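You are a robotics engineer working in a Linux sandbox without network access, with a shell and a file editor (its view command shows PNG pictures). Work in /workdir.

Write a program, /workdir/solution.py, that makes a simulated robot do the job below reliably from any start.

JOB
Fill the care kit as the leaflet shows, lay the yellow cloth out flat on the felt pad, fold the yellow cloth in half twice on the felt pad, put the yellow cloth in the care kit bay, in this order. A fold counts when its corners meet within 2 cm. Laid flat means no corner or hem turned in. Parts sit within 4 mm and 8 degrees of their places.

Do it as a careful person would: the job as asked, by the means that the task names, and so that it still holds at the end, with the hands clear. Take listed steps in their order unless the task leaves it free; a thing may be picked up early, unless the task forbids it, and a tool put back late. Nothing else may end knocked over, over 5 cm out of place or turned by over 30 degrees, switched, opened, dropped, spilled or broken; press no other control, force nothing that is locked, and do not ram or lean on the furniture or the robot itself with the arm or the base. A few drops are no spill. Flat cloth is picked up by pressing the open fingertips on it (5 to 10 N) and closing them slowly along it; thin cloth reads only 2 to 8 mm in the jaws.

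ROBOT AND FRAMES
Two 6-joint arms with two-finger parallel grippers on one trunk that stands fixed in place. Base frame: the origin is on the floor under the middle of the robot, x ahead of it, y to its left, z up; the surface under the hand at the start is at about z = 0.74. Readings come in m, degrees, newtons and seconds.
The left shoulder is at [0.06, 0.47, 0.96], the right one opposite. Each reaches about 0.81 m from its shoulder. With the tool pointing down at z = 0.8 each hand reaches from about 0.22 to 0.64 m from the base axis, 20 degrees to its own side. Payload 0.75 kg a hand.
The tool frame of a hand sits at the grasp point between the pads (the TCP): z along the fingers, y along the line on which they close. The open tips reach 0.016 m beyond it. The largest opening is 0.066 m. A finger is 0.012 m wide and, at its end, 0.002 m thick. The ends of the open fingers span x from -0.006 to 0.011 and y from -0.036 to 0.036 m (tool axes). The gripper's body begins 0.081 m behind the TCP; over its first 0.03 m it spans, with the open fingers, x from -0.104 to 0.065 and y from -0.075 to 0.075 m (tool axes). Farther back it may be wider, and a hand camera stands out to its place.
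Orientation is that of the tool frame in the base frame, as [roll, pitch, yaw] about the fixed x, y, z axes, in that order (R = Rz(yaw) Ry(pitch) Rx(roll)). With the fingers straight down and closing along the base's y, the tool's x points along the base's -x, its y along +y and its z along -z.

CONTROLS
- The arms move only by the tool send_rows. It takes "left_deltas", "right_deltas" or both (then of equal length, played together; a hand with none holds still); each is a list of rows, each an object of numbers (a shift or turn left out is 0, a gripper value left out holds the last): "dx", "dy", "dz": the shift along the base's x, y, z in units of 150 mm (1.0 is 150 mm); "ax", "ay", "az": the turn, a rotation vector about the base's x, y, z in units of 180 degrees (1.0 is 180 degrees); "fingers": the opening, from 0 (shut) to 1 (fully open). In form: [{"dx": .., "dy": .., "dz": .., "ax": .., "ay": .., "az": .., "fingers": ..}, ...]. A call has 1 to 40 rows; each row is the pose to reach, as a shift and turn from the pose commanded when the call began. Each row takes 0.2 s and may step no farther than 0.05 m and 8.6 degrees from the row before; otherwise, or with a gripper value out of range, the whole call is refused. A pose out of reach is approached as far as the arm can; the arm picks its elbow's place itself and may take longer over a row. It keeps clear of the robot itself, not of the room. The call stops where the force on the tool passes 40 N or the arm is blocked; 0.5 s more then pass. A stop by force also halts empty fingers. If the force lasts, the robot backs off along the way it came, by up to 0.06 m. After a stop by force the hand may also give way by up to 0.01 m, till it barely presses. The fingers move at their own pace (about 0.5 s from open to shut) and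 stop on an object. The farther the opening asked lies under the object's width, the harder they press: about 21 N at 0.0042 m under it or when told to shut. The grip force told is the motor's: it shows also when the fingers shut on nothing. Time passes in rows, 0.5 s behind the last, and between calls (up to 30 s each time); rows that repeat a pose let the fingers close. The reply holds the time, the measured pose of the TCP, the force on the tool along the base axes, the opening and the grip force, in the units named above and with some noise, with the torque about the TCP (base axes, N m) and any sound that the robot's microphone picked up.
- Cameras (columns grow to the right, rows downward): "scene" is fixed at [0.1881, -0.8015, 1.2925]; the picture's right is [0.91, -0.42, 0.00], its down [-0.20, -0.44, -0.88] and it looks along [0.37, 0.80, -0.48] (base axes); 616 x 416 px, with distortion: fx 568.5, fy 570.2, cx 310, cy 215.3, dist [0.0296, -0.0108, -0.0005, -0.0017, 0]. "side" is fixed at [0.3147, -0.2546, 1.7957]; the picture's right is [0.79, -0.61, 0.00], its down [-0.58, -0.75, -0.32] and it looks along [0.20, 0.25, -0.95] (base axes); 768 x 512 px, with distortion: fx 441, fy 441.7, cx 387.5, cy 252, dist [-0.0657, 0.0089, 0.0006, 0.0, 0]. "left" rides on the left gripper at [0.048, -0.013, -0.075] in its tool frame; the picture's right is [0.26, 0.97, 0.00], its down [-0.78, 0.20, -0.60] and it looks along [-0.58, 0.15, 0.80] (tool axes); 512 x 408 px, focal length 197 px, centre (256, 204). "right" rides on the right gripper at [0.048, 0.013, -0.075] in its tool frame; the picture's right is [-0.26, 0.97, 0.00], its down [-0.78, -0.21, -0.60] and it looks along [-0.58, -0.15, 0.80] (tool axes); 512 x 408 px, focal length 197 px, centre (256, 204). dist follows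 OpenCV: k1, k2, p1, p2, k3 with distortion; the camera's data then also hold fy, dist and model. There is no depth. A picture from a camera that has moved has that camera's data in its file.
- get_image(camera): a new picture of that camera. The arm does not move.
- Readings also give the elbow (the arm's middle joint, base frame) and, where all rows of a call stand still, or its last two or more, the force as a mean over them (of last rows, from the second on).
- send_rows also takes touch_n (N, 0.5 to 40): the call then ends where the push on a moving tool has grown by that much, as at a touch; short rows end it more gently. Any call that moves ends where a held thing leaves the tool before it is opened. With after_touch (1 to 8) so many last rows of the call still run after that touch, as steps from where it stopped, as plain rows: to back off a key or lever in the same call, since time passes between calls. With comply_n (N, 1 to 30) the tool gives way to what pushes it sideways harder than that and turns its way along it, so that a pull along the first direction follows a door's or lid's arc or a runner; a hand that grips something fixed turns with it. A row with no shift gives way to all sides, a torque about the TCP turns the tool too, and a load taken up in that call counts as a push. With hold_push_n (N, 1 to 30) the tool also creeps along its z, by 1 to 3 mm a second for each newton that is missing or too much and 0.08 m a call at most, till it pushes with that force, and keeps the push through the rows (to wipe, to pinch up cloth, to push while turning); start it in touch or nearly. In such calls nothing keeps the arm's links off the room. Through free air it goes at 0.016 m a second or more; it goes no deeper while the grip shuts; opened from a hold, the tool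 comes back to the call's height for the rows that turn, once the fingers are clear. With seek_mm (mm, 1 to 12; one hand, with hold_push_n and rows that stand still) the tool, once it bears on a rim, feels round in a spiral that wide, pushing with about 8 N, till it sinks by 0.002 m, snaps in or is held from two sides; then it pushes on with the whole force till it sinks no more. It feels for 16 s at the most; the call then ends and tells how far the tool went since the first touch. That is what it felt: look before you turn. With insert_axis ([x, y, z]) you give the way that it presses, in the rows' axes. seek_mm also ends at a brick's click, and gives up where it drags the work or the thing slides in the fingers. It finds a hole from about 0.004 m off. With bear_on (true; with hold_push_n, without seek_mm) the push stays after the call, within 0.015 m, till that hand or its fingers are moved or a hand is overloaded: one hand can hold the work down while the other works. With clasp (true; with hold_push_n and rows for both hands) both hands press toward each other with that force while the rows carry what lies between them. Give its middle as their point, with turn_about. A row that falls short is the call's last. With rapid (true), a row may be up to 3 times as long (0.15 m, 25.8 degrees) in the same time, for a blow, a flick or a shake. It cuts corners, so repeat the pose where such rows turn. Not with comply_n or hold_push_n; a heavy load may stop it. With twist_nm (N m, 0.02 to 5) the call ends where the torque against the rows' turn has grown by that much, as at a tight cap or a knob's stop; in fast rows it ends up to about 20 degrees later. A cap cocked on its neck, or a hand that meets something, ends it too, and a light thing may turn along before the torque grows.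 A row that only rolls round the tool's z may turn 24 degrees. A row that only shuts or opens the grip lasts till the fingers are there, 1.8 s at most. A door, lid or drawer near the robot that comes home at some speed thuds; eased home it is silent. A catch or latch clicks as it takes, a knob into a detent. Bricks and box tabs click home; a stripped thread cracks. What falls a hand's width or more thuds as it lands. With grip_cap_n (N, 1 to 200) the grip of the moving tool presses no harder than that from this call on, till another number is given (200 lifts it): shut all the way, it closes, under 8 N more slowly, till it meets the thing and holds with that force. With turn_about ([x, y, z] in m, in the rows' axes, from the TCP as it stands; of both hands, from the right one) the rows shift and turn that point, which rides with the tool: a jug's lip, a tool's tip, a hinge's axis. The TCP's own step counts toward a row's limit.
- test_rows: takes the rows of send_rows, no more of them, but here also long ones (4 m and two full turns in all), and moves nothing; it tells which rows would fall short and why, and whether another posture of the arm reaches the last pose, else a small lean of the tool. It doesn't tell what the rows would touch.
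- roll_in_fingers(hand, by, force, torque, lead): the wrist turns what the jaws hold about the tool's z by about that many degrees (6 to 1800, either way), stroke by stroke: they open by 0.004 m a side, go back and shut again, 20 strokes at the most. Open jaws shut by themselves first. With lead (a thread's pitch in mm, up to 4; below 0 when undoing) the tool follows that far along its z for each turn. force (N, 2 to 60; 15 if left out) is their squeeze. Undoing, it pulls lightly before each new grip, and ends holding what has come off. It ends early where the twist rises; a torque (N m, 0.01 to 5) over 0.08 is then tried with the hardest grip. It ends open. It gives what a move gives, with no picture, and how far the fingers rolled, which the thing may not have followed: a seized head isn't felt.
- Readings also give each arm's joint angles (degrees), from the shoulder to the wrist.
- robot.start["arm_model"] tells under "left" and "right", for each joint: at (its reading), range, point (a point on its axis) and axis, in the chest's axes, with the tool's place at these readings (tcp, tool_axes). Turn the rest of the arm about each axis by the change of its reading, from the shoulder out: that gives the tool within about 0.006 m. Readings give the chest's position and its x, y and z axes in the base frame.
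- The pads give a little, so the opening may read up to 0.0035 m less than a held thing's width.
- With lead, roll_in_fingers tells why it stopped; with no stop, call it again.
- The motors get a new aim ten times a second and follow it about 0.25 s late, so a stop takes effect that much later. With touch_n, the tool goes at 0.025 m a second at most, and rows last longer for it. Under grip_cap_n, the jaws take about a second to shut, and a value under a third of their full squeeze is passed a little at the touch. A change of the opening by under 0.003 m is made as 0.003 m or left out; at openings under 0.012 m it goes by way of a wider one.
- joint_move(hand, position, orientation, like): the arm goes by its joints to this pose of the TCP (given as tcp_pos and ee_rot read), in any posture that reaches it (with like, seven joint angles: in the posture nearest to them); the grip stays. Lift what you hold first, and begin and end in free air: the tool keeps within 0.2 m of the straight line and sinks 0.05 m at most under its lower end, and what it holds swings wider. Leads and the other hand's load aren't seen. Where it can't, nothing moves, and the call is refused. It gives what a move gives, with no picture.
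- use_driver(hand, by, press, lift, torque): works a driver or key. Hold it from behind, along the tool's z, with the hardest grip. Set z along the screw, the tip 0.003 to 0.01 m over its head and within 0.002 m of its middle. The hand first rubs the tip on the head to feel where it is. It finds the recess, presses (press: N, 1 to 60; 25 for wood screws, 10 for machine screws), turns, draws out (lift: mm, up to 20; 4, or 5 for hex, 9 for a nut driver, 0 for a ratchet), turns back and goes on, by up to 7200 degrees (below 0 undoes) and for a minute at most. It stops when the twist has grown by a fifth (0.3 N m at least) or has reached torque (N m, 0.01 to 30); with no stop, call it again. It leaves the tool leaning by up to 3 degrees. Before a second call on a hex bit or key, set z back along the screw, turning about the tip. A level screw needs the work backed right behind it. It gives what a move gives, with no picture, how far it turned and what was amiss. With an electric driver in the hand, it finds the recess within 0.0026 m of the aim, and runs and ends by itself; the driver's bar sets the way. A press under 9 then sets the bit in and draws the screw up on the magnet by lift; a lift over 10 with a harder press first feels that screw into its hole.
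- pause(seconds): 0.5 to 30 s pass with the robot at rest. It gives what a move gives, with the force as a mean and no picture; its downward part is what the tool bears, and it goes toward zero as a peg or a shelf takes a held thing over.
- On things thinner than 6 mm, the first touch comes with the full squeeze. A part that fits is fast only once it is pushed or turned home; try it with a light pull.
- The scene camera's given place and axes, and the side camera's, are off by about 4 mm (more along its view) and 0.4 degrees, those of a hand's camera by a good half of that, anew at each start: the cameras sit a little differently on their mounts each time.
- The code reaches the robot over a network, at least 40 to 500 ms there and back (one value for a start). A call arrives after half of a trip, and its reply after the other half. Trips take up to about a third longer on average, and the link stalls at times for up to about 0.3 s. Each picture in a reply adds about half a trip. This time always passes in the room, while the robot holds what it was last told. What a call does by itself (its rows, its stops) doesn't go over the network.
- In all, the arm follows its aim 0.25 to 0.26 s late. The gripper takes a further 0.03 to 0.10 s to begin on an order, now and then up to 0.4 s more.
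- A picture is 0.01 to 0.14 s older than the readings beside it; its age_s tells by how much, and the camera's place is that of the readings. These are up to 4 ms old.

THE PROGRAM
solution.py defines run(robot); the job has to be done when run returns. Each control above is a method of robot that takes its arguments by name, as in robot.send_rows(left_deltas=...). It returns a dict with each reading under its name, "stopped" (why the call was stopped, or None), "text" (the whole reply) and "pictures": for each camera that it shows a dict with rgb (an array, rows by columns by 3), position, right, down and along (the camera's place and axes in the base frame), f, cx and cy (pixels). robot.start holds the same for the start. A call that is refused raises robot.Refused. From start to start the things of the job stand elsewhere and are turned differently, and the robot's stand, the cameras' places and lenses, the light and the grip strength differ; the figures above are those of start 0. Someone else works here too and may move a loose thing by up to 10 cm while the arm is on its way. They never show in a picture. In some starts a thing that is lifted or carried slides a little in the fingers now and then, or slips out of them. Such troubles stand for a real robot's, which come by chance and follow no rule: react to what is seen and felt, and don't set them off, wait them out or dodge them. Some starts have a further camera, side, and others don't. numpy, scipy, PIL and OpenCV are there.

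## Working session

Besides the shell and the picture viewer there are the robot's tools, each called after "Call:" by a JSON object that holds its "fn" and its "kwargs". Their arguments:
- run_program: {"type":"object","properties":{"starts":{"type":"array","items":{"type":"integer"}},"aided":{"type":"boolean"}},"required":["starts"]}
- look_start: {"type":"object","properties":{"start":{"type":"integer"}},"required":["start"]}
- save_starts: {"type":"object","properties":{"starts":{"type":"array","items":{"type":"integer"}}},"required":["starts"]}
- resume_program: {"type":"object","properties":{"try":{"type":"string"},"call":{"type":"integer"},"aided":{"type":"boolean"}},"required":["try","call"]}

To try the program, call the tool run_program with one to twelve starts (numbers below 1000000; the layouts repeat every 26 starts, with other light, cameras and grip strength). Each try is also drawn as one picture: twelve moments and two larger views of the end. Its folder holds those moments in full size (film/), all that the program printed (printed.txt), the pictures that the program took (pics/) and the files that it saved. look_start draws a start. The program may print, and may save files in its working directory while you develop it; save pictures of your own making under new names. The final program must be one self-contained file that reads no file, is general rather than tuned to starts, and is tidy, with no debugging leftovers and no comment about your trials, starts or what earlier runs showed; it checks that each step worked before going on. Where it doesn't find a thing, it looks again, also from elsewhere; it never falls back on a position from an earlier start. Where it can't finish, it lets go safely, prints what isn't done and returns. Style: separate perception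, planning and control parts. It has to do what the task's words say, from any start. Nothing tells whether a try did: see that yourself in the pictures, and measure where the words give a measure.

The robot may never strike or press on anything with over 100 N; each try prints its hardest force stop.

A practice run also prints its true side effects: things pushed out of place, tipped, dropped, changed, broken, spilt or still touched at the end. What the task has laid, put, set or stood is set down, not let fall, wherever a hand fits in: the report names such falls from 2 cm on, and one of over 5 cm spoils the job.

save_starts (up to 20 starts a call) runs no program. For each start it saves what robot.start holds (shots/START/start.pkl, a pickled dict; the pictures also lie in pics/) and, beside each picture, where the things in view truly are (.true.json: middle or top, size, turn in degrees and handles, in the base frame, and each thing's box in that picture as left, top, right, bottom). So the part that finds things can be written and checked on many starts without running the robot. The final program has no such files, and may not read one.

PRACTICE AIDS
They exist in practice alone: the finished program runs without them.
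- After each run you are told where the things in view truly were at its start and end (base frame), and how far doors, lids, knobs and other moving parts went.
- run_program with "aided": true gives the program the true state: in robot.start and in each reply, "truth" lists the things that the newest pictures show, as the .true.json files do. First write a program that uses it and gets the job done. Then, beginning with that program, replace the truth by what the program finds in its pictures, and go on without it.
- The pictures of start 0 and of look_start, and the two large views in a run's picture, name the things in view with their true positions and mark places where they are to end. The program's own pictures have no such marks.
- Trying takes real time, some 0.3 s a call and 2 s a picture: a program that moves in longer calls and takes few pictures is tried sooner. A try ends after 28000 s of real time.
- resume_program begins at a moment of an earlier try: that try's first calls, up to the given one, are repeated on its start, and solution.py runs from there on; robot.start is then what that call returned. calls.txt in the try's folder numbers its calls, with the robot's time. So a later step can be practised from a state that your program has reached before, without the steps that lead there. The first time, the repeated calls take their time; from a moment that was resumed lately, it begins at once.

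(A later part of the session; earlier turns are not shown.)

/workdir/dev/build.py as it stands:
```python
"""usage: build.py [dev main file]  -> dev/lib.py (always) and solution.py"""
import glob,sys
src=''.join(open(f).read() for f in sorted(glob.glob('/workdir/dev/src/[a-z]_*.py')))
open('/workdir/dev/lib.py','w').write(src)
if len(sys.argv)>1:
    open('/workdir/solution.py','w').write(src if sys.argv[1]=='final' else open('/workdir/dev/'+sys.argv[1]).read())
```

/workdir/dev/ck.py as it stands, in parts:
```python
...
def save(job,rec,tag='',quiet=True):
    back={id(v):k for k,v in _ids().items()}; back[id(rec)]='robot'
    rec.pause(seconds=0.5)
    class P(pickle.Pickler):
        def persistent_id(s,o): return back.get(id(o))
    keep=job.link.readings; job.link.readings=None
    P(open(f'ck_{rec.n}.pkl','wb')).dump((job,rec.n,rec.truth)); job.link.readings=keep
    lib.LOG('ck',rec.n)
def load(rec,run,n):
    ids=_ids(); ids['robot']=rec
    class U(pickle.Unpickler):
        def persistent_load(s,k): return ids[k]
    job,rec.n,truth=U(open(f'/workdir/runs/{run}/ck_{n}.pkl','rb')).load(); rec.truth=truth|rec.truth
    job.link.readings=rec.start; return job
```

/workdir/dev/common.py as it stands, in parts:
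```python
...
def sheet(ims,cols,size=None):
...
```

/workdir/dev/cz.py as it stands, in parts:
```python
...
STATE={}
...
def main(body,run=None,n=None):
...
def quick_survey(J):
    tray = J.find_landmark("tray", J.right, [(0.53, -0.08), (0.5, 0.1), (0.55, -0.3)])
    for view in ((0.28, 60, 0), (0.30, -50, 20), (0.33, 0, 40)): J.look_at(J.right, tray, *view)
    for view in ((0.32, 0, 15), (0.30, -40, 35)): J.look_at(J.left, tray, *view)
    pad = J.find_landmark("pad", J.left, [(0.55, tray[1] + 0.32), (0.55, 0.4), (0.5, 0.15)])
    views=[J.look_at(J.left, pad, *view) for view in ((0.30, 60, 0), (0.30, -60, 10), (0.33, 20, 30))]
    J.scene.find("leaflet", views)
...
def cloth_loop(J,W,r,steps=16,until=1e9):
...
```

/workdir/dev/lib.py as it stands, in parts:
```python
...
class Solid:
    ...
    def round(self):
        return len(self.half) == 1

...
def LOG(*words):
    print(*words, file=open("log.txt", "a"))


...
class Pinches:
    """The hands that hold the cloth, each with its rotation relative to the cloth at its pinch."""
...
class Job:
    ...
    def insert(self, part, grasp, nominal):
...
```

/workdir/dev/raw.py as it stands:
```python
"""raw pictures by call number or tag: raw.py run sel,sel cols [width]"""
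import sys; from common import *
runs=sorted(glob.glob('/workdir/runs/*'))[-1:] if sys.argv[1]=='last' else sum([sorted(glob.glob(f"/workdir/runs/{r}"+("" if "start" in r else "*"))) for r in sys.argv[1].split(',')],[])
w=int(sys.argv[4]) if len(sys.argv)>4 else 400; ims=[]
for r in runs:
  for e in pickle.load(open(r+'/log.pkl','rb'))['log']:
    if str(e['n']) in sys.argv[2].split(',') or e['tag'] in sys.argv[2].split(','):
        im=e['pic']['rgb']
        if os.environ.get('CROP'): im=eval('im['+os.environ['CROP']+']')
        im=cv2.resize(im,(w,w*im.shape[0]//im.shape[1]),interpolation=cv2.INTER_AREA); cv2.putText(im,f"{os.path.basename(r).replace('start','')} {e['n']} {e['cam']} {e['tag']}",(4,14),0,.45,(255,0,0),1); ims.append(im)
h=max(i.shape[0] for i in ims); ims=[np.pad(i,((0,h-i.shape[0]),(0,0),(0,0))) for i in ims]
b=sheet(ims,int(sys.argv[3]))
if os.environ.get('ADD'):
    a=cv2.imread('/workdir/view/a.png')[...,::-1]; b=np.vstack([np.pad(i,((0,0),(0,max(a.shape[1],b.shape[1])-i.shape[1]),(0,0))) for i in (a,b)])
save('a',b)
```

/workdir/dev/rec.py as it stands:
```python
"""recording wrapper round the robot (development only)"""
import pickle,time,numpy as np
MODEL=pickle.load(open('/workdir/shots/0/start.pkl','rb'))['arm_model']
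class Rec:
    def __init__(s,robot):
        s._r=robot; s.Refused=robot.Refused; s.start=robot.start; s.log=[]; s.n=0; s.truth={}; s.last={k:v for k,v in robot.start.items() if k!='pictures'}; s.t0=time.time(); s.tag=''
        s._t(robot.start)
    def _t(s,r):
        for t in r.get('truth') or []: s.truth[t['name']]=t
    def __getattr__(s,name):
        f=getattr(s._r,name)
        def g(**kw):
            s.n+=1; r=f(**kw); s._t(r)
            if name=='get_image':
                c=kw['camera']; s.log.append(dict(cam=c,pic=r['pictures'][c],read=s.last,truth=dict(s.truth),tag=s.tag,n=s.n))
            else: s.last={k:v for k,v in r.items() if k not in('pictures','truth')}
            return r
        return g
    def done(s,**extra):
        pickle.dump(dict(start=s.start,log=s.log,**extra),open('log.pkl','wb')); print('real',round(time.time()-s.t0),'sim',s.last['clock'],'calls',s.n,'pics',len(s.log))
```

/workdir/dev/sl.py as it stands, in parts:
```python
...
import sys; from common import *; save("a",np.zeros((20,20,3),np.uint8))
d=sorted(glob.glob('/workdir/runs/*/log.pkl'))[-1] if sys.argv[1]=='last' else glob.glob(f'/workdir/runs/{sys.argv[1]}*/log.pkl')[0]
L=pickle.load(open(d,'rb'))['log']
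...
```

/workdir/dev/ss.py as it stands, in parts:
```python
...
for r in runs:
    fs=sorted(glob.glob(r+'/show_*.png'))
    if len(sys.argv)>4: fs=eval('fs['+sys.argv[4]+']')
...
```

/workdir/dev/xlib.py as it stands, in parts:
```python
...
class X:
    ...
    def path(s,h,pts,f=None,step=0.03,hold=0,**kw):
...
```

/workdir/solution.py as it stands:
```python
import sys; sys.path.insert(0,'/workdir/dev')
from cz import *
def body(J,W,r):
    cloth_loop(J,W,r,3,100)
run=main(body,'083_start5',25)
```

View /workdir/view/a.png

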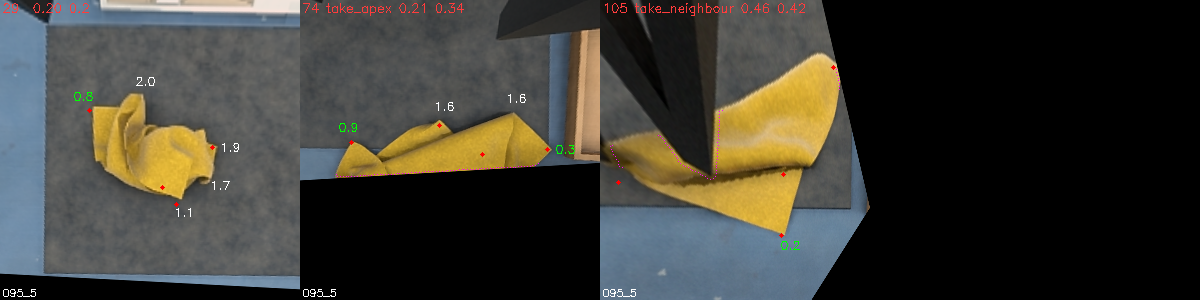

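```bash
cd /workdir; cat > dev/film.py <<'E'
"""film frames: film.py run idx,idx cols [width]"""
import sys; from common import *
r=sorted(glob.glob('/workdir/runs/*'))[-1] if sys.argv[1]=='last' else '/workdir/runs/'+sys.argv[1]
fs=sorted(glob.glob(r+'/film/*')); w=int(sys.argv[4]) if len(sys.argv)>4 else 400
ims=[cv2.imread(fs[int(i)])[...,::-1] for i in sys.argv[2].split(',')]
save('a',sheet([cv2.resize(i,(w,w*2//3),interpolation=cv2.INTER_AREA) for i in ims],int(sys.argv[3])))
E
ls runs/095_start5/film | tr '\n' ' '; python dev/film.py last 7,8,9,10,11,12 3 480
```

```text
00_29s.png 01_41s.png 02_53s.png 03_76s.png 04_90s.png 05_102s.png 06_115s.png 07_130s.png 08_146s.png 09_176s.png 10_200s.png 11_212s.png Traceback (most recent call last):
  File "/workdir/dev/film.py", line 5, in <module>
    ims=[cv2.imread(fs[int(i)])[...,::-1] for i in sys.argv[2].split(',')]
                    ~~^^^^^^^^
IndexError: list index out of range
```

View /workdir/view/a.png

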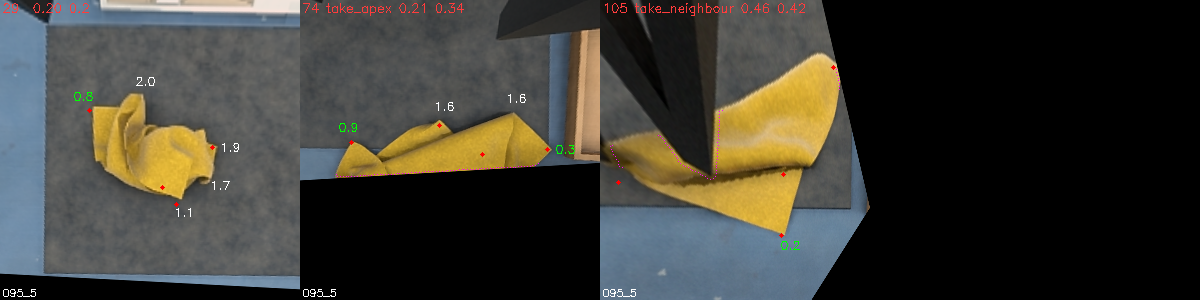

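```bash
cd /workdir; cat >> dev/cz.py <<'E'
_st=Pinches.stretch
def _stretch(s,*a):
    v=_st(s,*a); r=STATE['r']; t=r.tag; r.tag='hang'; r.get_image(camera='scene'); r.tag=t; lib.LOG('  span',round(v,3)); return v
Pinches.stretch=_stretch
E
cat > dev/m_c1.py <<'E'
import sys; sys.path.insert(0,'/workdir/dev')
from cz import *
def body(J,W,r):
    if not J.scene.things: quick_survey(J); ck.save(J,r)
    cloth_loop(J,W,r,11,430)
run=main(body)
E
cat > dev/sum.sh <<'E'
#!/bin/bash
cd /workdir; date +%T; for d in runs/$1*; do echo "== ${d##*_}" $(grep -E "^shape|^\[|MISHAP|DONE|TIME|below|over |  span|STOPPED" $d/log.txt | sed -E 's/^shape ([0-9.]+) \[(.*)\] [0-9.]+ \[.*\] \(([0-9.]+), \[\[.*\]\], \[([0-9]+), ([0-9]+), ([0-9]+), ([0-9]+), ([0-9]+), ([0-9]+)\]\)/<\3 \4,\5,\9>/; s/^\[([0-9]+)\] t=[0-9]+ (catch|take_|lay_)?/\1:/; s/_lowest/catch/; s/  span 0//; s/\[\[0, 0, 0\].*\]\], //; s/STOPPED stopped in row [0-9]+ //; s/; the comman.*//; s/the held thing left the tool/LEFT/' | cut -c1-${2:-110}); done
E
chmod +x dev/sum.sh; python dev/build.py m_c1.py
```

```text
(no output)
```

Call:
{"fn": "run_program", "kwargs": {"starts": [0,1,2,4,6,7,8,10,11,12,14,15], "aided": true}}

```text
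start 0: the program ran to its end; ended at 548 s after 300 calls; force stops 0; side effects: none; picture: runs/096_start0/film.png
truly, at the start (base frame, m): care kit tray middle [0.501, -0.112, 0.753], turned -95.0 degrees; small oil bottle middle [0.746, -0.207, 0.783], turned -114.0 degrees; beeswax tin middle [0.707, -0.355, 0.752], turned -89.0 degrees; round wax dauber middle [0.672, -0.287, 0.776], turned -94.0 degrees; cork rubbing block middle [0.628, -0.389, 0.756], turned -110.0 degrees; cream filler stick middle [0.456, -0.35, 0.774], turned -77.0 degrees; orange filler stick middle [0.485, -0.291, 0.774], turned -77.0 degrees; red filler stick middle [0.496, -0.34, 0.774], turned -77.0 degrees; black filler stick middle [0.444, -0.301, 0.774], turned -77.0 degrees; yellow cloth middle [0.54, 0.24, 0.763], its own corners [[0.505, 0.229, 0.744], [0.56, 0.159, 0.744], [0.48, 0.21, 0.769], [0.612, 0.332, 0.748]], 20% lying open; felt pad top [0.555, 0.215, 0.743], turned -90.0 degrees; care kit bay top [0.448, -0.107, 0.746], turned -95.0 degrees; wax stick block middle [0.47, -0.32, 0.749], turned -77.0 degrees
truly, at the end (base frame, m): care kit tray middle [0.501, -0.112, 0.753], turned -95.0 degrees; small oil bottle middle [0.746, -0.207, 0.783], turned -114.0 degrees; beeswax tin middle [0.707, -0.355, 0.752], turned -89.0 degrees; round wax dauber middle [0.672, -0.287, 0.776], turned -94.0 degrees; cork rubbing block middle [0.628, -0.389, 0.756], turned -110.0 degrees; cream filler stick middle [0.456, -0.35, 0.774], turned -77.0 degrees; orange filler stick middle [0.485, -0.291, 0.774], turned -77.0 degrees; red filler stick middle [0.496, -0.34, 0.774], turned -77.0 degrees; black filler stick middle [0.444, -0.301, 0.774],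 turned -77.0 degrees; yellow cloth middle [0.474, 0.159, 0.746], its own corners [[0.6, 0.016, 0.752], [0.61, 0.257, 0.747], [0.351, 0.299, 0.752], [0.33, 0.035, 0.741]], 89% lying open; felt pad top [0.555, 0.215, 0.743], turned -90.0 degrees; care kit bay top [0.448, -0.107, 0.746], turned -95.0 degrees; wax stick block middle [0.47, -0.32, 0.749], turned -77.0 degrees
real 1201 sim 547.8 calls 300 pics 57

start 1: the program ran to its end; ended at 510 s after 285 calls; force stops 4, the hardest at 46 N; side effects: none; picture: runs/096_start1/film.png
truly, at the start (base frame, m): care kit tray middle [0.507, -0.142, 0.753], turned -90.0 degrees; small oil bottle middle [0.735, -0.321, 0.783], turned -107.0 degrees; beeswax tin middle [0.681, -0.426, 0.752], turned -116.0 degrees; round wax dauber middle [0.59, -0.329, 0.776], turned -96.0 degrees; cork rubbing block middle [0.611, -0.442, 0.756], turned -103.0 degrees; cream filler stick middle [0.459, -0.397, 0.774], turned -86.0 degrees; orange filler stick middle [0.497, -0.344, 0.774], turned -86.0 degrees; red filler stick middle [0.501, -0.394, 0.774], turned -86.0 degrees; black filler stick middle [0.455, -0.347, 0.774], turned -86.0 degrees; yellow cloth middle [0.539, 0.19, 0.763], its own corners [[0.505, 0.179, 0.744], [0.56, 0.109, 0.744], [0.48, 0.16, 0.769], [0.612, 0.282, 0.748]], 20% lying open; felt pad top [0.555, 0.165, 0.743], turned -90.0 degrees; care kit bay top [0.453, -0.143, 0.746], turned -90.0 degrees; wax stick block middle [0.478, -0.37, 0.749], turned -86.0 degrees
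truly, at the end (base frame, m): care kit tray middle [0.507, -0.142, 0.753], turned -90.0 degrees; small oil bottle middle [0.735, -0.321, 0.783], turned -107.0 degrees; beeswax tin middle [0.681, -0.426, 0.752], turned -116.0 degrees; round wax dauber middle [0.59, -0.329, 0.776], turned -96.0 degrees; cork rubbing block middle [0.611, -0.442, 0.756], turned -103.0 degrees; cream filler stick middle [0.459, -0.397, 0.774], turned -86.0 degrees; orange filler stick middle [0.497, -0.344, 0.774], turned -86.0 degrees; red filler stick middle [0.501, -0.394, 0.774], turned -86.0 degrees; black filler stick middle [0.455, -0.347, 0.774], turned -86.0 degrees; yellow cloth middle [0.474, 0.094, 0.757], its own corners [[0.353, 0.029, 0.741], [0.502, 0.058, 0.744], [0.528, 0.031, 0.744], [0.577, 0.092, 0.763]], 28% lying open; felt pad top [0.555, 0.165, 0.743], turned -90.0 degrees; care kit bay top [0.453, -0.143, 0.746], turned -90.0 degrees
real 1242 sim 510.1 calls 285 pics 55

start 2: the program ran to its end; ended at 486 s after 258 calls; force stops 0; side effects: none; picture: runs/096_start2/film.png
truly, at the start (base frame, m): care kit tray middle [0.493, -0.066, 0.753], turned -86.0 degrees; small oil bottle middle [0.761, -0.21, 0.783], turned -106.0 degrees; beeswax tin middle [0.686, -0.246, 0.752], turned -94.0 degrees; round wax dauber middle [0.613, -0.239, 0.776], turned -73.0 degrees; cork rubbing block middle [0.578, -0.328, 0.756], turned -51.0 degrees; cream filler stick middle [0.425, -0.289, 0.774], turned -64.0 degrees; orange filler stick middle [0.44, -0.225, 0.774], turned -64.0 degrees; red filler stick middle [0.462, -0.27, 0.774], turned -64.0 degrees; black filler stick middle [0.403, -0.244, 0.774], turned -64.0 degrees; yellow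 cloth middle [0.54, 0.29, 0.763], its own corners [[0.505, 0.279, 0.744], [0.56, 0.209, 0.744], [0.48, 0.26, 0.769], [0.612, 0.382, 0.748]], 20% lying open; felt pad top [0.555, 0.265, 0.743], turned -90.0 degrees; care kit bay top [0.439, -0.07, 0.746], turned -86.0 degrees
truly, at the end (base frame, m): care kit tray middle [0.493, -0.055, 0.753], turned -91.0 degrees; small oil bottle middle [0.761, -0.21, 0.783], turned -106.0 degrees; beeswax tin middle [0.686, -0.246, 0.752], turned -94.0 degrees; round wax dauber middle [0.613, -0.239, 0.776], turned -73.0 degrees; cork rubbing block middle [0.578, -0.328, 0.756], turned -51.0 degrees; cream filler stick middle [0.425, -0.289, 0.774], turned -64.0 degrees; orange filler stick middle [0.44, -0.225, 0.774], turned -64.0 degrees; red filler stick middle [0.462, -0.27, 0.774], turned -64.0 degrees; black filler stick middle [0.403, -0.244, 0.774], turned -64.0 degrees; yellow cloth middle [0.476, 0.218, 0.747], its own corners [[0.352, 0.349, 0.743], [0.379, 0.074, 0.75], [0.468, 0.101, 0.745], [0.532, 0.36, 0.758]], 71% lying open; felt pad top [0.555, 0.265, 0.743], turned -90.0 degrees; care kit bay top [0.439, -0.054, 0.746], turned -91.0 degrees; leaflet middle [0.848, 0.083, 0.873], turned -95.0 degrees; wax stick block middle [0.433, -0.257, 0.749], turned -64.0 degrees
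real 1044 sim 486.3 calls 258 pics 58

start 4: the program ran to its end; ended at 506 s after 264 calls; force stops 0; side effects: none; picture: runs/096_start4/film.png
truly, at the start (base frame, m): care kit tray middle [0.479, -0.076, 0.753], turned -89.0 degrees; small oil bottle middle [0.715, -0.228, 0.783], turned -79.0 degrees; beeswax tin middle [0.737, -0.297, 0.752], turned -79.0 degrees; round wax dauber middle [0.702, -0.158, 0.776], turned -101.0 degrees; cork rubbing block middle [0.639, -0.268, 0.756], turned -125.0 degrees; cream filler stick middle [0.465, -0.304, 0.774], turned -91.0 degrees; orange filler stick middle [0.508, -0.255, 0.774], turned -91.0 degrees; red filler stick middle [0.507, -0.305, 0.774], turned -91.0 degrees; black filler stick middle [0.466, -0.254, 0.774], turned -91.0 degrees; yellow cloth middle [0.54, 0.29, 0.763], its own corners [[0.505, 0.279, 0.744], [0.56, 0.209, 0.744], [0.48, 0.26, 0.769], [0.612, 0.382, 0.748]], 20% lying open; felt pad top [0.555, 0.265, 0.743], turned -90.0 degrees; care kit bay top [0.425, -0.077, 0.746], turned -89.0 degrees
truly, at the end (base frame, m): care kit tray middle [0.479, -0.076, 0.753], turned -89.0 degrees; small oil bottle middle [0.715, -0.228, 0.783], turned -79.0 degrees; beeswax tin middle [0.737, -0.297, 0.752], turned -79.0 degrees; round wax dauber middle [0.702, -0.158, 0.776], turned -101.0 degrees; cork rubbing block middle [0.639, -0.268, 0.756], turned -125.0 degrees; cream filler stick middle [0.465, -0.304, 0.774], turned -91.0 degrees; orange filler stick middle [0.508, -0.255, 0.774], turned -91.0 degrees; red filler stick middle [0.507, -0.305, 0.774], turned -91.0 degrees; black filler stick middle [0.466, -0.254, 0.774], turned -91.0 degrees; yellow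 cloth middle [0.461, 0.235, 0.748], its own corners [[0.344, 0.113, 0.752], [0.432, 0.121, 0.752], [0.441, 0.346, 0.746], [0.385, 0.374, 0.757]], 62% lying open; felt pad top [0.555, 0.265, 0.743], turned -90.0 degrees; care kit bay top [0.425, -0.077, 0.746], turned -89.0 degrees; leaflet middle [0.848, 0.113, 0.873], turned -92.0 degrees; wax stick block middle [0.487, -0.279, 0.749], turned -91.0 degrees
real 1033 sim 506.0 calls 264 pics 59

start 6: the program ran to its end; ended at 575 s after 270 calls; force stops 0; side effects: none; picture: runs/096_start6/film.png
truly, at the start (base frame, m): care kit tray middle [0.545, -0.154, 0.753], turned -90.0 degrees; small oil bottle middle [0.753, -0.283, 0.783], turned -113.0 degrees; beeswax tin middle [0.691, -0.365, 0.752], turned -61.0 degrees; round wax dauber middle [0.595, -0.332, 0.776], turned -106.0 degrees; cork rubbing block middle [0.56, -0.396, 0.756], turned -77.0 degrees; cream filler stick middle [0.454, -0.367, 0.774], turned -66.0 degrees; orange filler stick middle [0.472, -0.304, 0.774], turned -66.0 degrees; red filler stick middle [0.492, -0.349, 0.774], turned -66.0 degrees; black filler stick middle [0.434, -0.321, 0.774], turned -66.0 degrees; yellow cloth middle [0.539, 0.19, 0.763], its own corners [[0.505, 0.179, 0.744], [0.56, 0.109, 0.744], [0.48, 0.16, 0.769], [0.612, 0.282, 0.748]], 20% lying open; felt pad top [0.555, 0.165, 0.743], turned -90.0 degrees; care kit bay top [0.491, -0.154, 0.746], turned -90.0 degrees; wax stick block middle [0.463, -0.335, 0.749], turned -66.0 degrees
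truly, at the end (base frame, m): care kit tray middle [0.545, -0.154, 0.753], turned -90.0 degrees; small oil bottle middle [0.753, -0.283, 0.783], turned -113.0 degrees; beeswax tin middle [0.691, -0.365, 0.752], turned -61.0 degrees; round wax dauber middle [0.595, -0.332, 0.776], turned -106.0 degrees; cork rubbing block middle [0.56, -0.396, 0.756], turned -77.0 degrees; cream filler stick middle [0.454, -0.367, 0.774], turned -66.0 degrees; orange filler stick middle [0.472, -0.304, 0.774], turned -66.0 degrees; red filler stick middle [0.492, -0.349, 0.774], turned -66.0 degrees; black filler stick middle [0.434, -0.321, 0.774], turned -66.0 degrees; yellow cloth middle [0.495, 0.126, 0.747], its own corners [[0.359, -0.004, 0.746], [0.606, 0.008, 0.763], [0.585, 0.215, 0.744], [0.384, 0.263, 0.745]], 82% lying open; felt pad top [0.555, 0.165, 0.743], turned -90.0 degrees; care kit bay top [0.491, -0.154, 0.746], turned -90.0 degrees; wax stick block middle [0.463, -0.335, 0.749], turned -66.0 degrees
real 1165 sim 575.0 calls 270 pics 58

start 7: the program ran to its end; ended at 439 s after 236 calls; force stops 0; side effects: none; picture: runs/096_start7/film.png
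truly, at the start (base frame, m): care kit tray middle [0.511, -0.157, 0.753], turned -86.0 degrees; small oil bottle middle [0.746, -0.334, 0.783], turned -66.0 degrees; beeswax tin middle [0.64, -0.426, 0.752], turned -60.0 degrees; round wax dauber middle [0.612, -0.349, 0.776], turned -91.0 degrees; cork rubbing block middle [0.552, -0.434, 0.756], turned -70.0 degrees; cream filler stick middle [0.438, -0.356, 0.774], turned -96.0 degrees; orange filler stick middle [0.485, -0.311, 0.774], turned -96.0 degrees; red filler stick middle [0.48, -0.36, 0.774], turned -96.0 degrees; black filler stick middle [0.443, -0.306, 0.774], turned -96.0 degrees; yellow cloth middle [0.54, 0.19, 0.763], its own corners [[0.505, 0.179, 0.744], [0.56, 0.109, 0.744], [0.48, 0.16, 0.769], [0.612, 0.282, 0.748]], 20% lying open; felt pad top [0.555, 0.165, 0.743], turned -90.0 degrees; care kit bay top [0.457, -0.16, 0.746], turned -86.0 degrees; wax stick block middle [0.461, -0.333, 0.749], turned -96.0 degrees
truly, at the end (base frame, m): care kit tray middle [0.511, -0.157, 0.753], turned -86.0 degrees; small oil bottle middle [0.746, -0.334, 0.783], turned -66.0 degrees; beeswax tin middle [0.64, -0.426, 0.752], turned -60.0 degrees; round wax dauber middle [0.612, -0.349, 0.776], turned -91.0 degrees; cork rubbing block middle [0.552, -0.434, 0.756], turned -70.0 degrees; cream filler stick middle [0.438, -0.356, 0.774], turned -96.0 degrees; orange filler stick middle [0.485, -0.311, 0.774], turned -96.0 degrees; red filler stick middle [0.48, -0.36, 0.774], turned -96.0 degrees; black filler stick middle [0.443, -0.306, 0.774], turned -96.0 degrees; yellow cloth middle [0.4, 0.144, 0.748], its own corners [[0.428, 0.274, 0.757], [0.446, 0.031, 0.765], [0.301, -0.004, 0.741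], [0.289, 0.269, 0.742]], 63% lying open; felt pad top [0.555, 0.165, 0.743], turned -90.0 degrees; care kit bay top [0.457, -0.16, 0.746], turned -86.0 degrees; wax stick block middle [0.461, -0.333, 0.749], turned -96.0 degrees; leaflet middle [0.847, 0.107, 0.873], turned -89.0 degrees
real 1005 sim 439.0 calls 236 pics 48

start 8: the program ran to its end; ended at 255 s after 148 calls; force stops 0; side effects: ck cloth is still touched; picture: runs/096_start8/film.png
truly, at the start (base frame, m): care kit tray middle [0.501, -0.068, 0.753], turned -88.0 degrees; small oil bottle middle [0.675, -0.223, 0.783], turned -107.0 degrees; beeswax tin middle [0.674, -0.323, 0.752], turned -101.0 degrees; round wax dauber middle [0.491, -0.203, 0.776], turned -105.0 degrees; cork rubbing block middle [0.581, -0.309, 0.756], turned -119.0 degrees; cream filler stick middle [0.392, -0.267, 0.774], turned -87.0 degrees; orange filler stick middle [0.432, -0.215, 0.774], turned -87.0 degrees; red filler stick middle [0.434, -0.265, 0.774], turned -87.0 degrees; black filler stick middle [0.39, -0.217, 0.774], turned -87.0 degrees; yellow cloth middle [0.54, 0.29, 0.763], its own corners [[0.505, 0.279, 0.744], [0.56, 0.209, 0.744], [0.48, 0.26, 0.769], [0.612, 0.382, 0.748]], 20% lying open; felt pad top [0.555, 0.265, 0.743], turned -90.0 degrees; care kit bay top [0.447, -0.07, 0.746], turned -88.0 degrees; orange pocket tape middle [0.248, -1.06, 0.753], turned -90.0 degrees
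truly, at the end (base frame, m): care kit tray middle [0.501, -0.068, 0.753], turned -88.0 degrees; small oil bottle middle [0.675, -0.223, 0.783], turned -107.0 degrees; beeswax tin middle [0.674, -0.323, 0.752], turned -101.0 degrees; round wax dauber middle [0.491, -0.203, 0.776], turned -105.0 degrees; cork rubbing block middle [0.581, -0.309, 0.756], turned -119.0 degrees; cream filler stick middle [0.392, -0.267, 0.774], turned -87.0 degrees; orange filler stick middle [0.432, -0.215, 0.774], turned -87.0 degrees; red filler stick middle [0.434, -0.265, 0.774], turned -87.0 degrees; black filler stick middle [0.39, -0.217, 0.774], turned -87.0 degrees; yellow cloth middle [0.452, 0.114, 1.26], its own corners [[0.448, 0.065, 1.166], [0.502, 0.162, 1.082], [0.453, 0.027, 1.251], [0.444, 0.066, 1.384]], 13% lying open; felt pad top [0.555, 0.265, 0.743], turned -90.0 degrees; care kit bay top [0.447, -0.07, 0.746], turned -88.0 degrees
real 531 sim 254.6 calls 148 pics 37

start 10: the program ran to its end; ended at 274 s after 154 calls; force stops 0; side effects: none; picture: runs/096_start10/film.png
truly, at the start (base frame, m): care kit tray middle [0.482, -0.046, 0.753], turned -92.0 degrees; small oil bottle middle [0.753, -0.198, 0.783], turned -123.0 degrees; beeswax tin middle [0.671, -0.272, 0.752], turned -58.0 degrees; round wax dauber middle [0.525, -0.186, 0.776], turned -69.0 degrees; cork rubbing block middle [0.596, -0.218, 0.756], turned -68.0 degrees; cream filler stick middle [0.421, -0.313, 0.774], turned -56.0 degrees; orange filler stick middle [0.428, -0.248, 0.774], turned -56.0 degrees; red filler stick middle [0.456, -0.289, 0.774], turned -56.0 degrees; black filler stick middle [0.393, -0.271, 0.774], turned -56.0 degrees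; yellow cloth middle [0.54, 0.29, 0.763], its own corners [[0.505, 0.279, 0.744], [0.56, 0.209, 0.744], [0.48, 0.26, 0.769], [0.612, 0.382, 0.748]], 20% lying open; felt pad top [0.555, 0.265, 0.743], turned -90.0 degrees; care kit bay top [0.428, -0.044, 0.746], turned -92.0 degrees; orange pocket tape middle [0.248, -1.06, 0.753], turned -90.0 degrees; blue marking crayon middle [0.31, -1.07, 0.748], turned -90.0 degrees
truly, at the end (base frame, m): care kit tray middle [0.482, -0.046, 0.753], turned -92.0 degrees; small oil bottle middle [0.753, -0.198, 0.783], turned -123.0 degrees; beeswax tin middle [0.671, -0.272, 0.752], turned -58.0 degrees; round wax dauber middle [0.525, -0.186, 0.776], turned -69.0 degrees; cork rubbing block middle [0.596, -0.218, 0.756], turned -68.0 degrees; cream filler stick middle [0.421, -0.313, 0.774], turned -56.0 degrees; orange filler stick middle [0.428, -0.248, 0.774], turned -56.0 degrees; red filler stick middle [0.456, -0.289, 0.774], turned -56.0 degrees; black filler stick middle [0.393, -0.271, 0.774], turned -56.0 degrees; yellow cloth middle [0.538, 0.241, 0.746], its own corners [[0.418, 0.392, 0.751], [0.622, 0.345, 0.744], [0.664, 0.09, 0.744], [0.394, 0.127, 0.744]], 90% lying open; felt pad top [0.555, 0.265, 0.743], turned -90.0 degrees; care kit bay top [0.428, -0.044, 0.746], turned -92.0 degrees; wax stick block middle [0.424, -0.28, 0.749], turned -56.0 degrees
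real 546 sim 273.8 calls 154 pics 40

start 11: the program ran to its end; ended at 651 s after 352 calls; force stops 0; side effects: none; picture: runs/096_start11/film.png
truly, at the start (base frame, m): care kit tray middle [0.507, -0.124, 0.753], turned -88.0 degrees; small oil bottle middle [0.729, -0.256, 0.783], turned -68.0 degrees; beeswax tin middle [0.698, -0.339, 0.752], turned -65.0 degrees; round wax dauber middle [0.627, -0.285, 0.776], turned -69.0 degrees; cork rubbing block middle [0.563, -0.384, 0.756], turned -99.0 degrees; cream filler stick middle [0.447, -0.338, 0.774], turned -111.0 degrees; orange filler stick middle [0.504, -0.306, 0.774], turned -111.0 degrees; red filler stick middle [0.486, -0.353, 0.774], turned -111.0 degrees; black filler stick middle [0.464, -0.291, 0.774], turned -111.0 degrees; yellow cloth middle [0.54, 0.24, 0.763], its own corners [[0.505, 0.229, 0.744], [0.56, 0.159, 0.744], [0.48, 0.21, 0.769], [0.612, 0.332, 0.748]], 20% lying open; felt pad top [0.555, 0.215, 0.743], turned -90.0 degrees; care kit bay top [0.453, -0.126, 0.746], turned -88.0 degrees; wax stick block middle [0.475, -0.322, 0.749], turned -111.0 degrees
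truly, at the end (base frame, m): care kit tray middle [0.507, -0.124, 0.753], turned -88.0 degrees; small oil bottle middle [0.729, -0.256, 0.783], turned -68.0 degrees; beeswax tin middle [0.698, -0.339, 0.752], turned -65.0 degrees; round wax dauber middle [0.627, -0.285, 0.776], turned -69.0 degrees; cork rubbing block middle [0.563, -0.384, 0.756], turned -99.0 degrees; cream filler stick middle [0.447, -0.338, 0.774], turned -111.0 degrees; orange filler stick middle [0.504, -0.306, 0.774], turned -111.0 degrees; red filler stick middle [0.486, -0.353, 0.774], turned -111.0 degrees; black filler stick middle [0.464, -0.291, 0.774], turned -111.0 degrees; yellow cloth middle [0.481, 0.164, 0.746], its own corners [[0.618, 0.236, 0.744], [0.371, 0.293, 0.757], [0.337, 0.049, 0.741], [0.6, 0.019, 0.741]], 82% lying open; felt pad top [0.555, 0.215, 0.743], turned -90.0 degrees; care kit bay top [0.453, -0.126, 0.746], turned -88.0 degrees; wax stick block middle [0.475, -0.322, 0.749], turned -111.0 degrees
real 1421 sim 651.3 calls 352 pics 66

start 12: the program ran to its end; ended at 483 s after 248 calls; force stops 0; side effects: none; picture: runs/096_start12/film.png
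truly, at the start (base frame, m): care kit tray middle [0.557, -0.109, 0.753], turned -94.0 degrees; small oil bottle middle [0.772, -0.219, 0.783], turned -116.0 degrees; beeswax tin middle [0.733, -0.329, 0.752], turned -115.0 degrees; round wax dauber middle [0.597, -0.283, 0.776], turned -95.0 degrees; cork rubbing block middle [0.603, -0.34, 0.756], turned -79.0 degrees; cream filler stick middle [0.413, -0.336, 0.774], turned -93.0 degrees; orange filler stick middle [0.458, -0.288, 0.774], turned -93.0 degrees; red filler stick middle [0.455, -0.338, 0.774], turned -93.0 degrees; black filler stick middle [0.416, -0.286, 0.774], turned -93.0 degrees; yellow cloth middle [0.539, 0.24, 0.763], its own corners [[0.505, 0.229, 0.744], [0.56, 0.159, 0.744], [0.48, 0.21, 0.769], [0.612, 0.332, 0.748]], 20% lying open; felt pad top [0.555, 0.215, 0.743], turned -90.0 degrees; care kit bay top [0.503, -0.105, 0.746], turned -94.0 degrees; wax stick block middle [0.436, -0.312, 0.749], turned -93.0 degrees
truly, at the end (base frame, m): care kit tray middle [0.557, -0.109, 0.753], turned -94.0 degrees; small oil bottle middle [0.772, -0.219, 0.783], turned -116.0 degrees; beeswax tin middle [0.733, -0.329, 0.752], turned -115.0 degrees; round wax dauber middle [0.597, -0.283, 0.776], turned -95.0 degrees; cork rubbing block middle [0.603, -0.34, 0.756], turned -79.0 degrees; cream filler stick middle [0.413, -0.336, 0.774], turned -93.0 degrees; orange filler stick middle [0.458, -0.288, 0.774], turned -93.0 degrees; red filler stick middle [0.455, -0.338, 0.774], turned -93.0 degrees; black filler stick middle [0.416, -0.286, 0.774], turned -93.0 degrees; yellow cloth middle [0.475, 0.17, 0.745], its own corners [[0.598, 0.022, 0.744], [0.603, 0.29, 0.744], [0.354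, 0.31, 0.751], [0.328, 0.046, 0.746]], 97% lying open; felt pad top [0.555, 0.215, 0.743], turned -90.0 degrees; care kit bay top [0.503, -0.105, 0.746], turned -94.0 degrees; wax stick block middle [0.436, -0.312, 0.749], turned -93.0 degrees
real 1203 sim 482.6 calls 248 pics 49

start 14: the program ran to its end; ended at 503 s after 274 calls; force stops 0; side effects: none; picture: runs/096_start14/film.png
truly, at the start (base frame, m): care kit tray middle [0.489, -0.037, 0.753], turned -89.0 degrees; small oil bottle middle [0.729, -0.186, 0.783], turned -92.0 degrees; beeswax tin middle [0.642, -0.327, 0.752], turned -67.0 degrees; round wax dauber middle [0.582, -0.171, 0.776], turned -118.0 degrees; cork rubbing block middle [0.507, -0.312, 0.756], turned -100.0 degrees; cream filler stick middle [0.403, -0.302, 0.774], turned -77.0 degrees; orange filler stick middle [0.432, -0.243, 0.774], turned -77.0 degrees; red filler stick middle [0.444, -0.292, 0.774], turned -77.0 degrees; black filler stick middle [0.391, -0.253, 0.774], turned -77.0 degrees; yellow cloth middle [0.539, 0.29, 0.763], its own corners [[0.505, 0.279, 0.744], [0.56, 0.209, 0.744], [0.48, 0.26, 0.769], [0.612, 0.382, 0.748]], 20% lying open; felt pad top [0.555, 0.265, 0.743], turned -90.0 degrees; care kit bay top [0.435, -0.038, 0.746], turned -89.0 degrees; wax stick block middle [0.417, -0.272, 0.749], turned -77.0 degrees
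truly, at the end (base frame, m): care kit tray middle [0.489, -0.037, 0.753], turned -89.0 degrees; small oil bottle middle [0.729, -0.186, 0.783], turned -92.0 degrees; beeswax tin middle [0.642, -0.327, 0.752], turned -67.0 degrees; round wax dauber middle [0.582, -0.171, 0.776], turned -118.0 degrees; cork rubbing block middle [0.507, -0.312, 0.756], turned -100.0 degrees; cream filler stick middle [0.403, -0.302, 0.774], turned -77.0 degrees; orange filler stick middle [0.432, -0.243, 0.774], turned -77.0 degrees; red filler stick middle [0.444, -0.292, 0.774], turned -77.0 degrees; black filler stick middle [0.391, -0.253, 0.774], turned -77.0 degrees; yellow cloth middle [0.428, 0.174, 0.749], its own corners [[0.241, 0.2, 0.741], [0.47, 0.333, 0.744], [0.51, 0.099, 0.748], [0.417, 0.047, 0.755]], 77% lying open; felt pad top [0.555, 0.265, 0.743], turned -90.0 degrees; care kit bay top [0.435, -0.038, 0.746], turned -89.0 degrees; leaflet middle [0.857, 0.139, 0.873], turned -88.0 degrees; wax stick block middle [0.417, -0.272, 0.749], turned -77.0 degrees
real 1089 sim 502.9 calls 274 pics 61

start 15: the program ran to its end; ended at 467 s after 272 calls; force stops 0; side effects: none; picture: runs/096_start15/film.png
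truly, at the start (base frame, m): care kit tray middle [0.506, -0.164, 0.753], turned -83.0 degrees; small oil bottle middle [0.733, -0.343, 0.783], turned -102.0 degrees; beeswax tin middle [0.756, -0.414, 0.752], turned -106.0 degrees; round wax dauber middle [0.609, -0.354, 0.776], turned -126.0 degrees; cork rubbing block middle [0.535, -0.439, 0.756], turned -114.0 degrees; cream filler stick middle [0.466, -0.368, 0.774], turned -88.0 degrees; orange filler stick middle [0.506, -0.317, 0.774], turned -88.0 degrees; red filler stick middle [0.508, -0.367, 0.774], turned -88.0 degrees; black filler stick middle [0.464, -0.318, 0.774], turned -88.0 degrees; yellow cloth middle [0.54, 0.19, 0.763], its own corners [[0.505, 0.179, 0.744], [0.56, 0.109, 0.744], [0.48, 0.16, 0.769], [0.612, 0.282, 0.748]], 20% lying open; felt pad top [0.555, 0.165, 0.743], turned -90.0 degrees; care kit bay top [0.452, -0.17, 0.746], turned -83.0 degrees
truly, at the end (base frame, m): care kit tray middle [0.506, -0.164, 0.753], turned -83.0 degrees; small oil bottle middle [0.733, -0.343, 0.783], turned -102.0 degrees; beeswax tin middle [0.756, -0.414, 0.752], turned -106.0 degrees; round wax dauber middle [0.609, -0.354, 0.776], turned -126.0 degrees; cork rubbing block middle [0.535, -0.439, 0.756], turned -114.0 degrees; cream filler stick middle [0.466, -0.368, 0.774], turned -88.0 degrees; orange filler stick middle [0.506, -0.317, 0.774], turned -88.0 degrees; red filler stick middle [0.508, -0.367, 0.774], turned -88.0 degrees; black filler stick middle [0.464, -0.318, 0.774], turned -88.0 degrees; yellow cloth middle [0.477, 0.123, 0.745], its own corners [[0.344, -0.015, 0.741], [0.343, 0.255, 0.743], [0.616, 0.261, 0.747], [0.602, -0.013, 0.753]], 96% lying open; felt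 pad top [0.555, 0.165, 0.743], turned -90.0 degrees; care kit bay top [0.452, -0.17, 0.746], turned -83.0 degrees; wax stick block middle [0.486, -0.343, 0.749], turned -88.0 degrees
real 923 sim 466.6 calls 272 pics 57
```

```bash
cd /workdir; dev/sum.sh 096
```

```text
04:18:10
== start0 <0.2 40,89,181> 37:catch 46:apex .285 66:neighbour (right hand): LEFT; the comma MISHAP stopped in row 3 (right hand): LEFT 70:put_down <0.47 81,141,281> 90:catch 100:apex .295 120:neighbour .146 140:flat .26 <0.75 109,234,348> 171:flat .213 <0.68 90,207,316> 194:catch 204:apex .265 223:neighbour .233 236:catch 246:apex .218 266:neighbour .185 286:flat .208 TIME (0.89, [241, 262, 265, 271, 357, 377])
== start1 <0.2 40,89,181> 36:catch 45:apex .287 66:neighbour .344 82:catch 92:apex .297 113:neighbour .197 133:flat .204 <0.9 248,251,387> (left hand): the force on the tool passed its limit a (left hand): the force on the tool passed its limit a (left hand): the force on the tool passed its limit a (left hand): the force on the tool passed its limit a .223 <0.45 76,115,300> 198:catch MISHAP the cloth is out of reach 204:put_down <0.33 23,62,277> 221:catch MISHAP a pose on the way is out of reach 228:put_down <0.39 79,100,207> 245:catch 254:apex .281 274:neighbour MISHAP the cloth is not in the fingers 275:put_down TIME (0.28, [37, 81, 85, 152, 175, 234])
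== start10 <0.2 40,89,181> 36:catch 45:apex .248 66:neighbour .198 88:flat .214 <0.95 258,261,388> 107:slide <0.91 214,262,388> 119:slide <0.9 209,258,390> MISHAP the cloth is out of reach 131:put_down <0.9 209,258,390> MISHAP the cloth is out of reach 134:put_down <0.9 209,258,390> MISHAP the cloth is out of reach 137:put_down <0.9 209,258,390> MISHAP the cloth is out of reach 140:put_down <0.9 209,258,390> MISHAP the cloth is out of reach 143:put_down <0.9 209,258,390> MISHAP the cloth is out of reach 146:put_down <0.9 209,258,390> MISHAP the cloth is out of reach 149:put_down <0.9 209,258,390> MISHAP the cloth is out of reach 152:put_down
== start11 <0.2 40,89,181> 36:catch 54:apex .394 80:neighbour .465 99:catch 109:apex .261 130:neighbour .21 MISHAP the cloth is out of reach 143:put_down <0.8 130,256,326> .206 <0.57 109,137,307> 192:flat .202 <0.85 230,234,377> .175 <0.48 88,132,286> 245:catch 255:apex .286 275:neighbour .195 287:catch 297:apex .309 317:neighbour .22 338:flat .208 TIME (0.82, [218, 247, 254, 265, 338, 357])
== start12 <0.2 40,89,181> (left hand): LEFT (left hand): LEFT MISHAP the cloth is not in the fingers 37:put_down <0.2 39,90,178> 52:catch 61:apex .091 81:neighbour .181 MISHAP the cloth is out of reach 96:put_down <0.25 102,114,240> 110:catch 119:apex .278 140:neighbour .203 153:catch 163:apex .302 183:neighbour .247 203:flat .212 <0.97 258,259,381> 234:flat .213 TIME (0.97, [250, 265, 268, 271, 368, 378])
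== start14 <0.2 40,89,181> 36:catch MISHAP no corner is caught 65:put_down <0.43 65,76,212> 81:catch MISHAP a pose on the way is out of reach 88:put_down <0.42 31,75,232> 105:catch MISHAP refused: it found no way there; nothing moved 111:put_down <0.37 71,72,222> 128:catch 137:apex .293 157:neighbour .239 MISHAP the cloth is out of reach 170:put_down <0.41 125,151,282> 184:catch 193:apex .249 212:neighbour .339 228:catch 238:apex .316 258:neighbour .186 MISHAP the cloth is out of reach 270:put_down TIME (0.77, [107, 234, 237, 265, 287, 291])
== start15 <0.2 40,89,181> 44:catch 53:apex .268 75:neighbour .196 95:flat .206 <0.92 249,259,386> 125:flat .211 <0.99 266,272,385> 142:slide <0.98 266,268,386> 153:slide <0.98 265,266,385> 163:slide <0.98 265,266,385> 176:fold_once .206 197:lower_corners below [None, None] .207 208:lower_corners below [None, None] .207 219:lower_corners below [None, ([33.0, 137.0, -3.0], 0.2, [-1, 2, -4])] .208 230:lower_corners below [None, None] MISHAP the lower corners don't lie open 234:put_down <0.58 66,124,306> 258:flat .21 TIME (0.96, [258, 270, 273, 274, 373, 388])
== start2 <0.2 40,89,181> 37:catch 46:apex .264 67:neighbour .171 MISHAP the cloth is out of reach 79:put_down <0.4 11,214,303> 93:catch 102:apex .25 121:neighbour .24 MISHAP the cloth is out of reach 133:put_down <0.8 166,253,362> 154:flat .21 <0.95 251,258,385> 171:slide <0.98 262,270,383> 183:slide <0.98 261,271,383> 196:fold_once .207 216:lower_corners below [None, None] .211 227:lower_corners below [None, None] .212 238:lower_corners below [None, None] .212 249:lower_corners below [None, None] MISHAP the lower corners don't lie open 253:put_down TIME (0.71, [93, 181, 267, 274, 276, 324])
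== start4 <0.2 40,89,181> 37:catch 46:apex .292 MISHAP the cloth is not in the fingers 81:put_down <0.43 106,169,321> 98:catch 108:apex .27 127:neighbour .184 148:flat .217 <0.99 266,274,386> 165:slide <0.99 269,271,386> 177:slide <0.99 268,270,386> 190:slide <0.98 266,268,383> 202:fold_once .214 223:lower_corners below [None, None] .218 234:lower_corners below [None, None] .219 245:lower_corners below [None, None] .216 255:lower_corners below [None, None] MISHAP the lower corners don't lie open 259:put_down TIME (0.62, [64, 88, 225, 252, 257, 264])
== start6 <0.2 40,89,181> 37:catch 46:apex (right hand): LEFT; the comma MISHAP stopped in row 4 (right hand): LEFT 48:put_down <0.41 96,123,216> 67:catch MISHAP no corner is caught 92:put_down <0.37 66,94,284> 109:catch 118:apex .213 MISHAP the cloth is out of reach 130:put_down <0.42 43,89,323> 143:catch MISHAP the cloth is out of reach 158:put_down <0.55 124,130,252> 182:flat .184 <0.67 131,177,297> 205:catch 215:apex .256 235:neighbour .206 256:flat .192 TIME (0.82, [207, 209, 248, 268, 315, 339])
== start7 <0.2 40,89,181> 37:catch 55:apex .279 76:neighbour (right hand): LEFT; the comma MISHAP stopped in row 3 (right hand): LEFT 79:put_down <0.28 43,79,267> 99:catch 109:apex .254 127:neighbour .29 141:catch 151:apex .301 172:neighbour .185 192:flat .212 <0.87 243,247,378> .203 TIME (0.63, [140, 151, 244, 273, 286, 306])
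== start8 <0.2 40,89,181> (left hand): LEFT 38:catch MISHAP refused: it found no way there; nothing moved 60:put_down <0.39 58,71,204> 78:catch 87:apex .249 108:neighbour .209 MISHAP the cloth is out of reach 121:put_down <0.41 115,150,259> 135:catch 144:apex MISHAP a pose on the way is out of reach 146:put_down MISHAP2 a pose on the way is out of reach
```

```bash
cd /workdir; python dev/raw.py 096_start15 199,201,221,223 4 400; ADD=1 python dev/raw.py 096_start4 225,227 4 400;  ADD=1 python dev/raw.py 096_start2 218,220 4 400; grep -A12 "lower_corners" runs/096_start15/log.txt | head -8 | cut -c1-150
```

```text
[197] t=332 lower_corners
  below [None, None]
lane [0.414 0.149 0.743] 0 0.0
  stretch 0.1963 0.0146
  stretch 0.2109 0.0043
  span 0.207
lane [0.414 0.149 0.743] 0 0.0
[208] t=352 lower_corners
```

View /workdir/view/a.png

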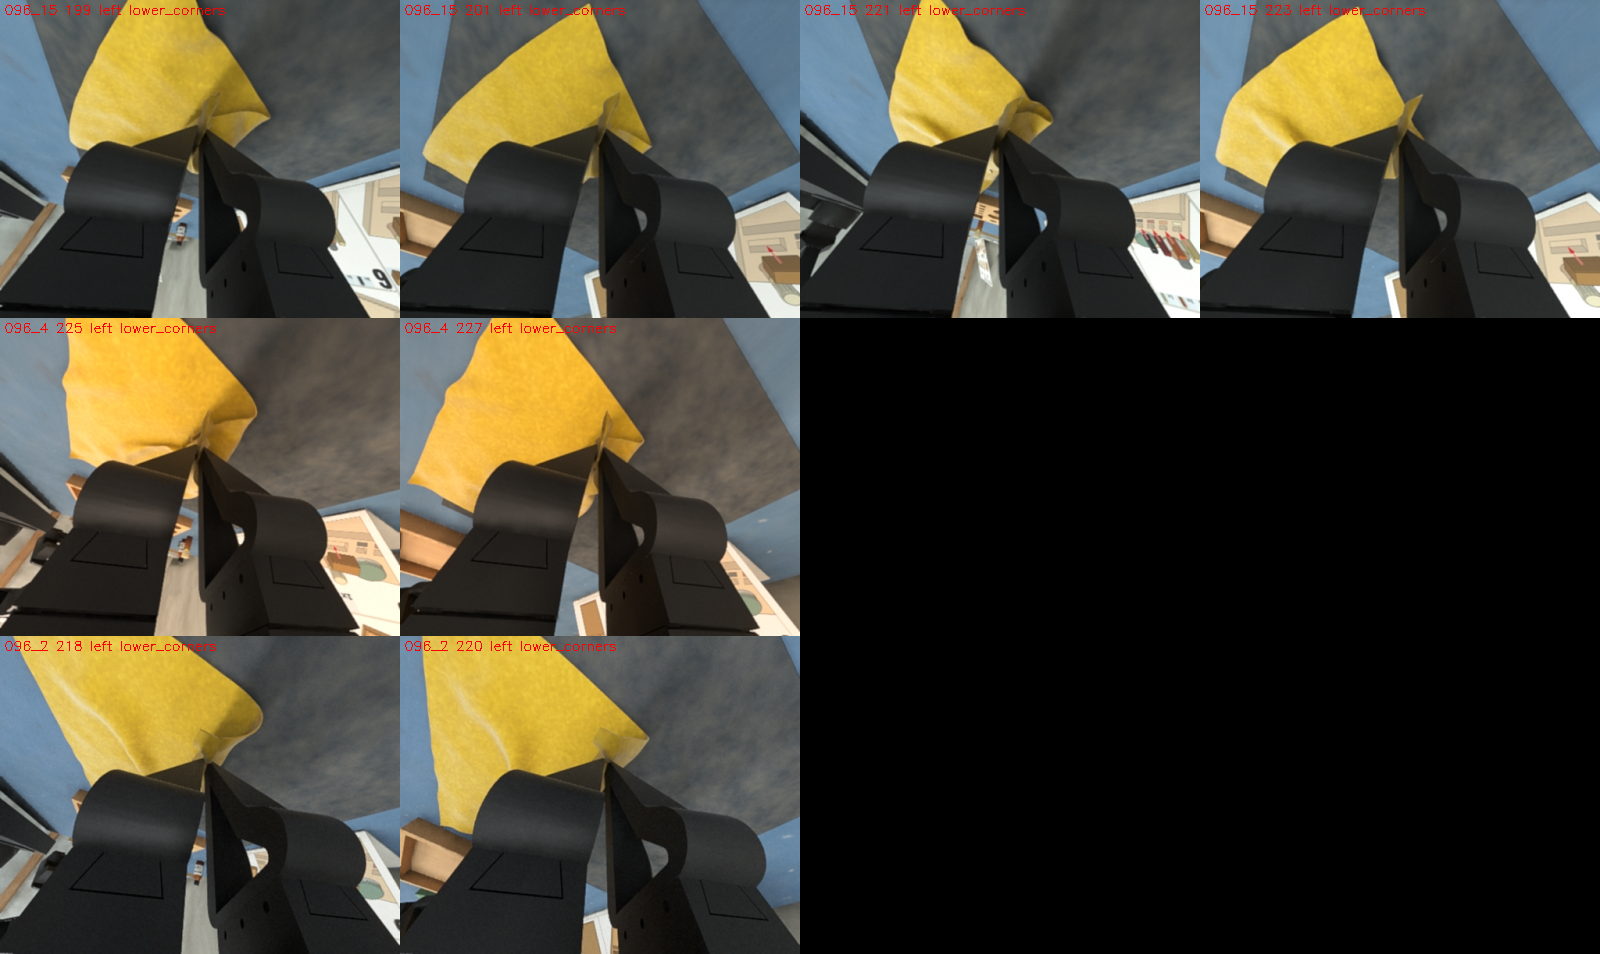

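```bash
cd /workdir/dev; cat > o_tri.py <<'E'
"""SHOW pictures of a batch by tag: o_tri.py run tag,tag cols size"""
import sys; from common import *
ims=[]; size=int(sys.argv[4])
for r in sorted(glob.glob(f'/workdir/runs/{sys.argv[1]}*')):
    L=pickle.load(open(r+'/log.pkl','rb'))['log']; tags={e['n']:e['tag'] for e in L}; last=None
    for f in sorted(glob.glob(r+'/show_*.png')):
        n=int(f[-8:-4])
        if tags.get(n) in sys.argv[2].split(','):
            im=cv2.imread(f)[...,::-1].copy(); cv2.putText(im,r.split('start')[1]+':'+str(n),(2,292),0,.7,(255,255,255),2); ims.append(cv2.resize(im,(size,size),interpolation=cv2.INTER_AREA))
print(len(ims)); save('a',sheet(ims,int(sys.argv[3])))
E
python o_tri.py 096 lay_flat,slide 8 200
```

```text
24
```

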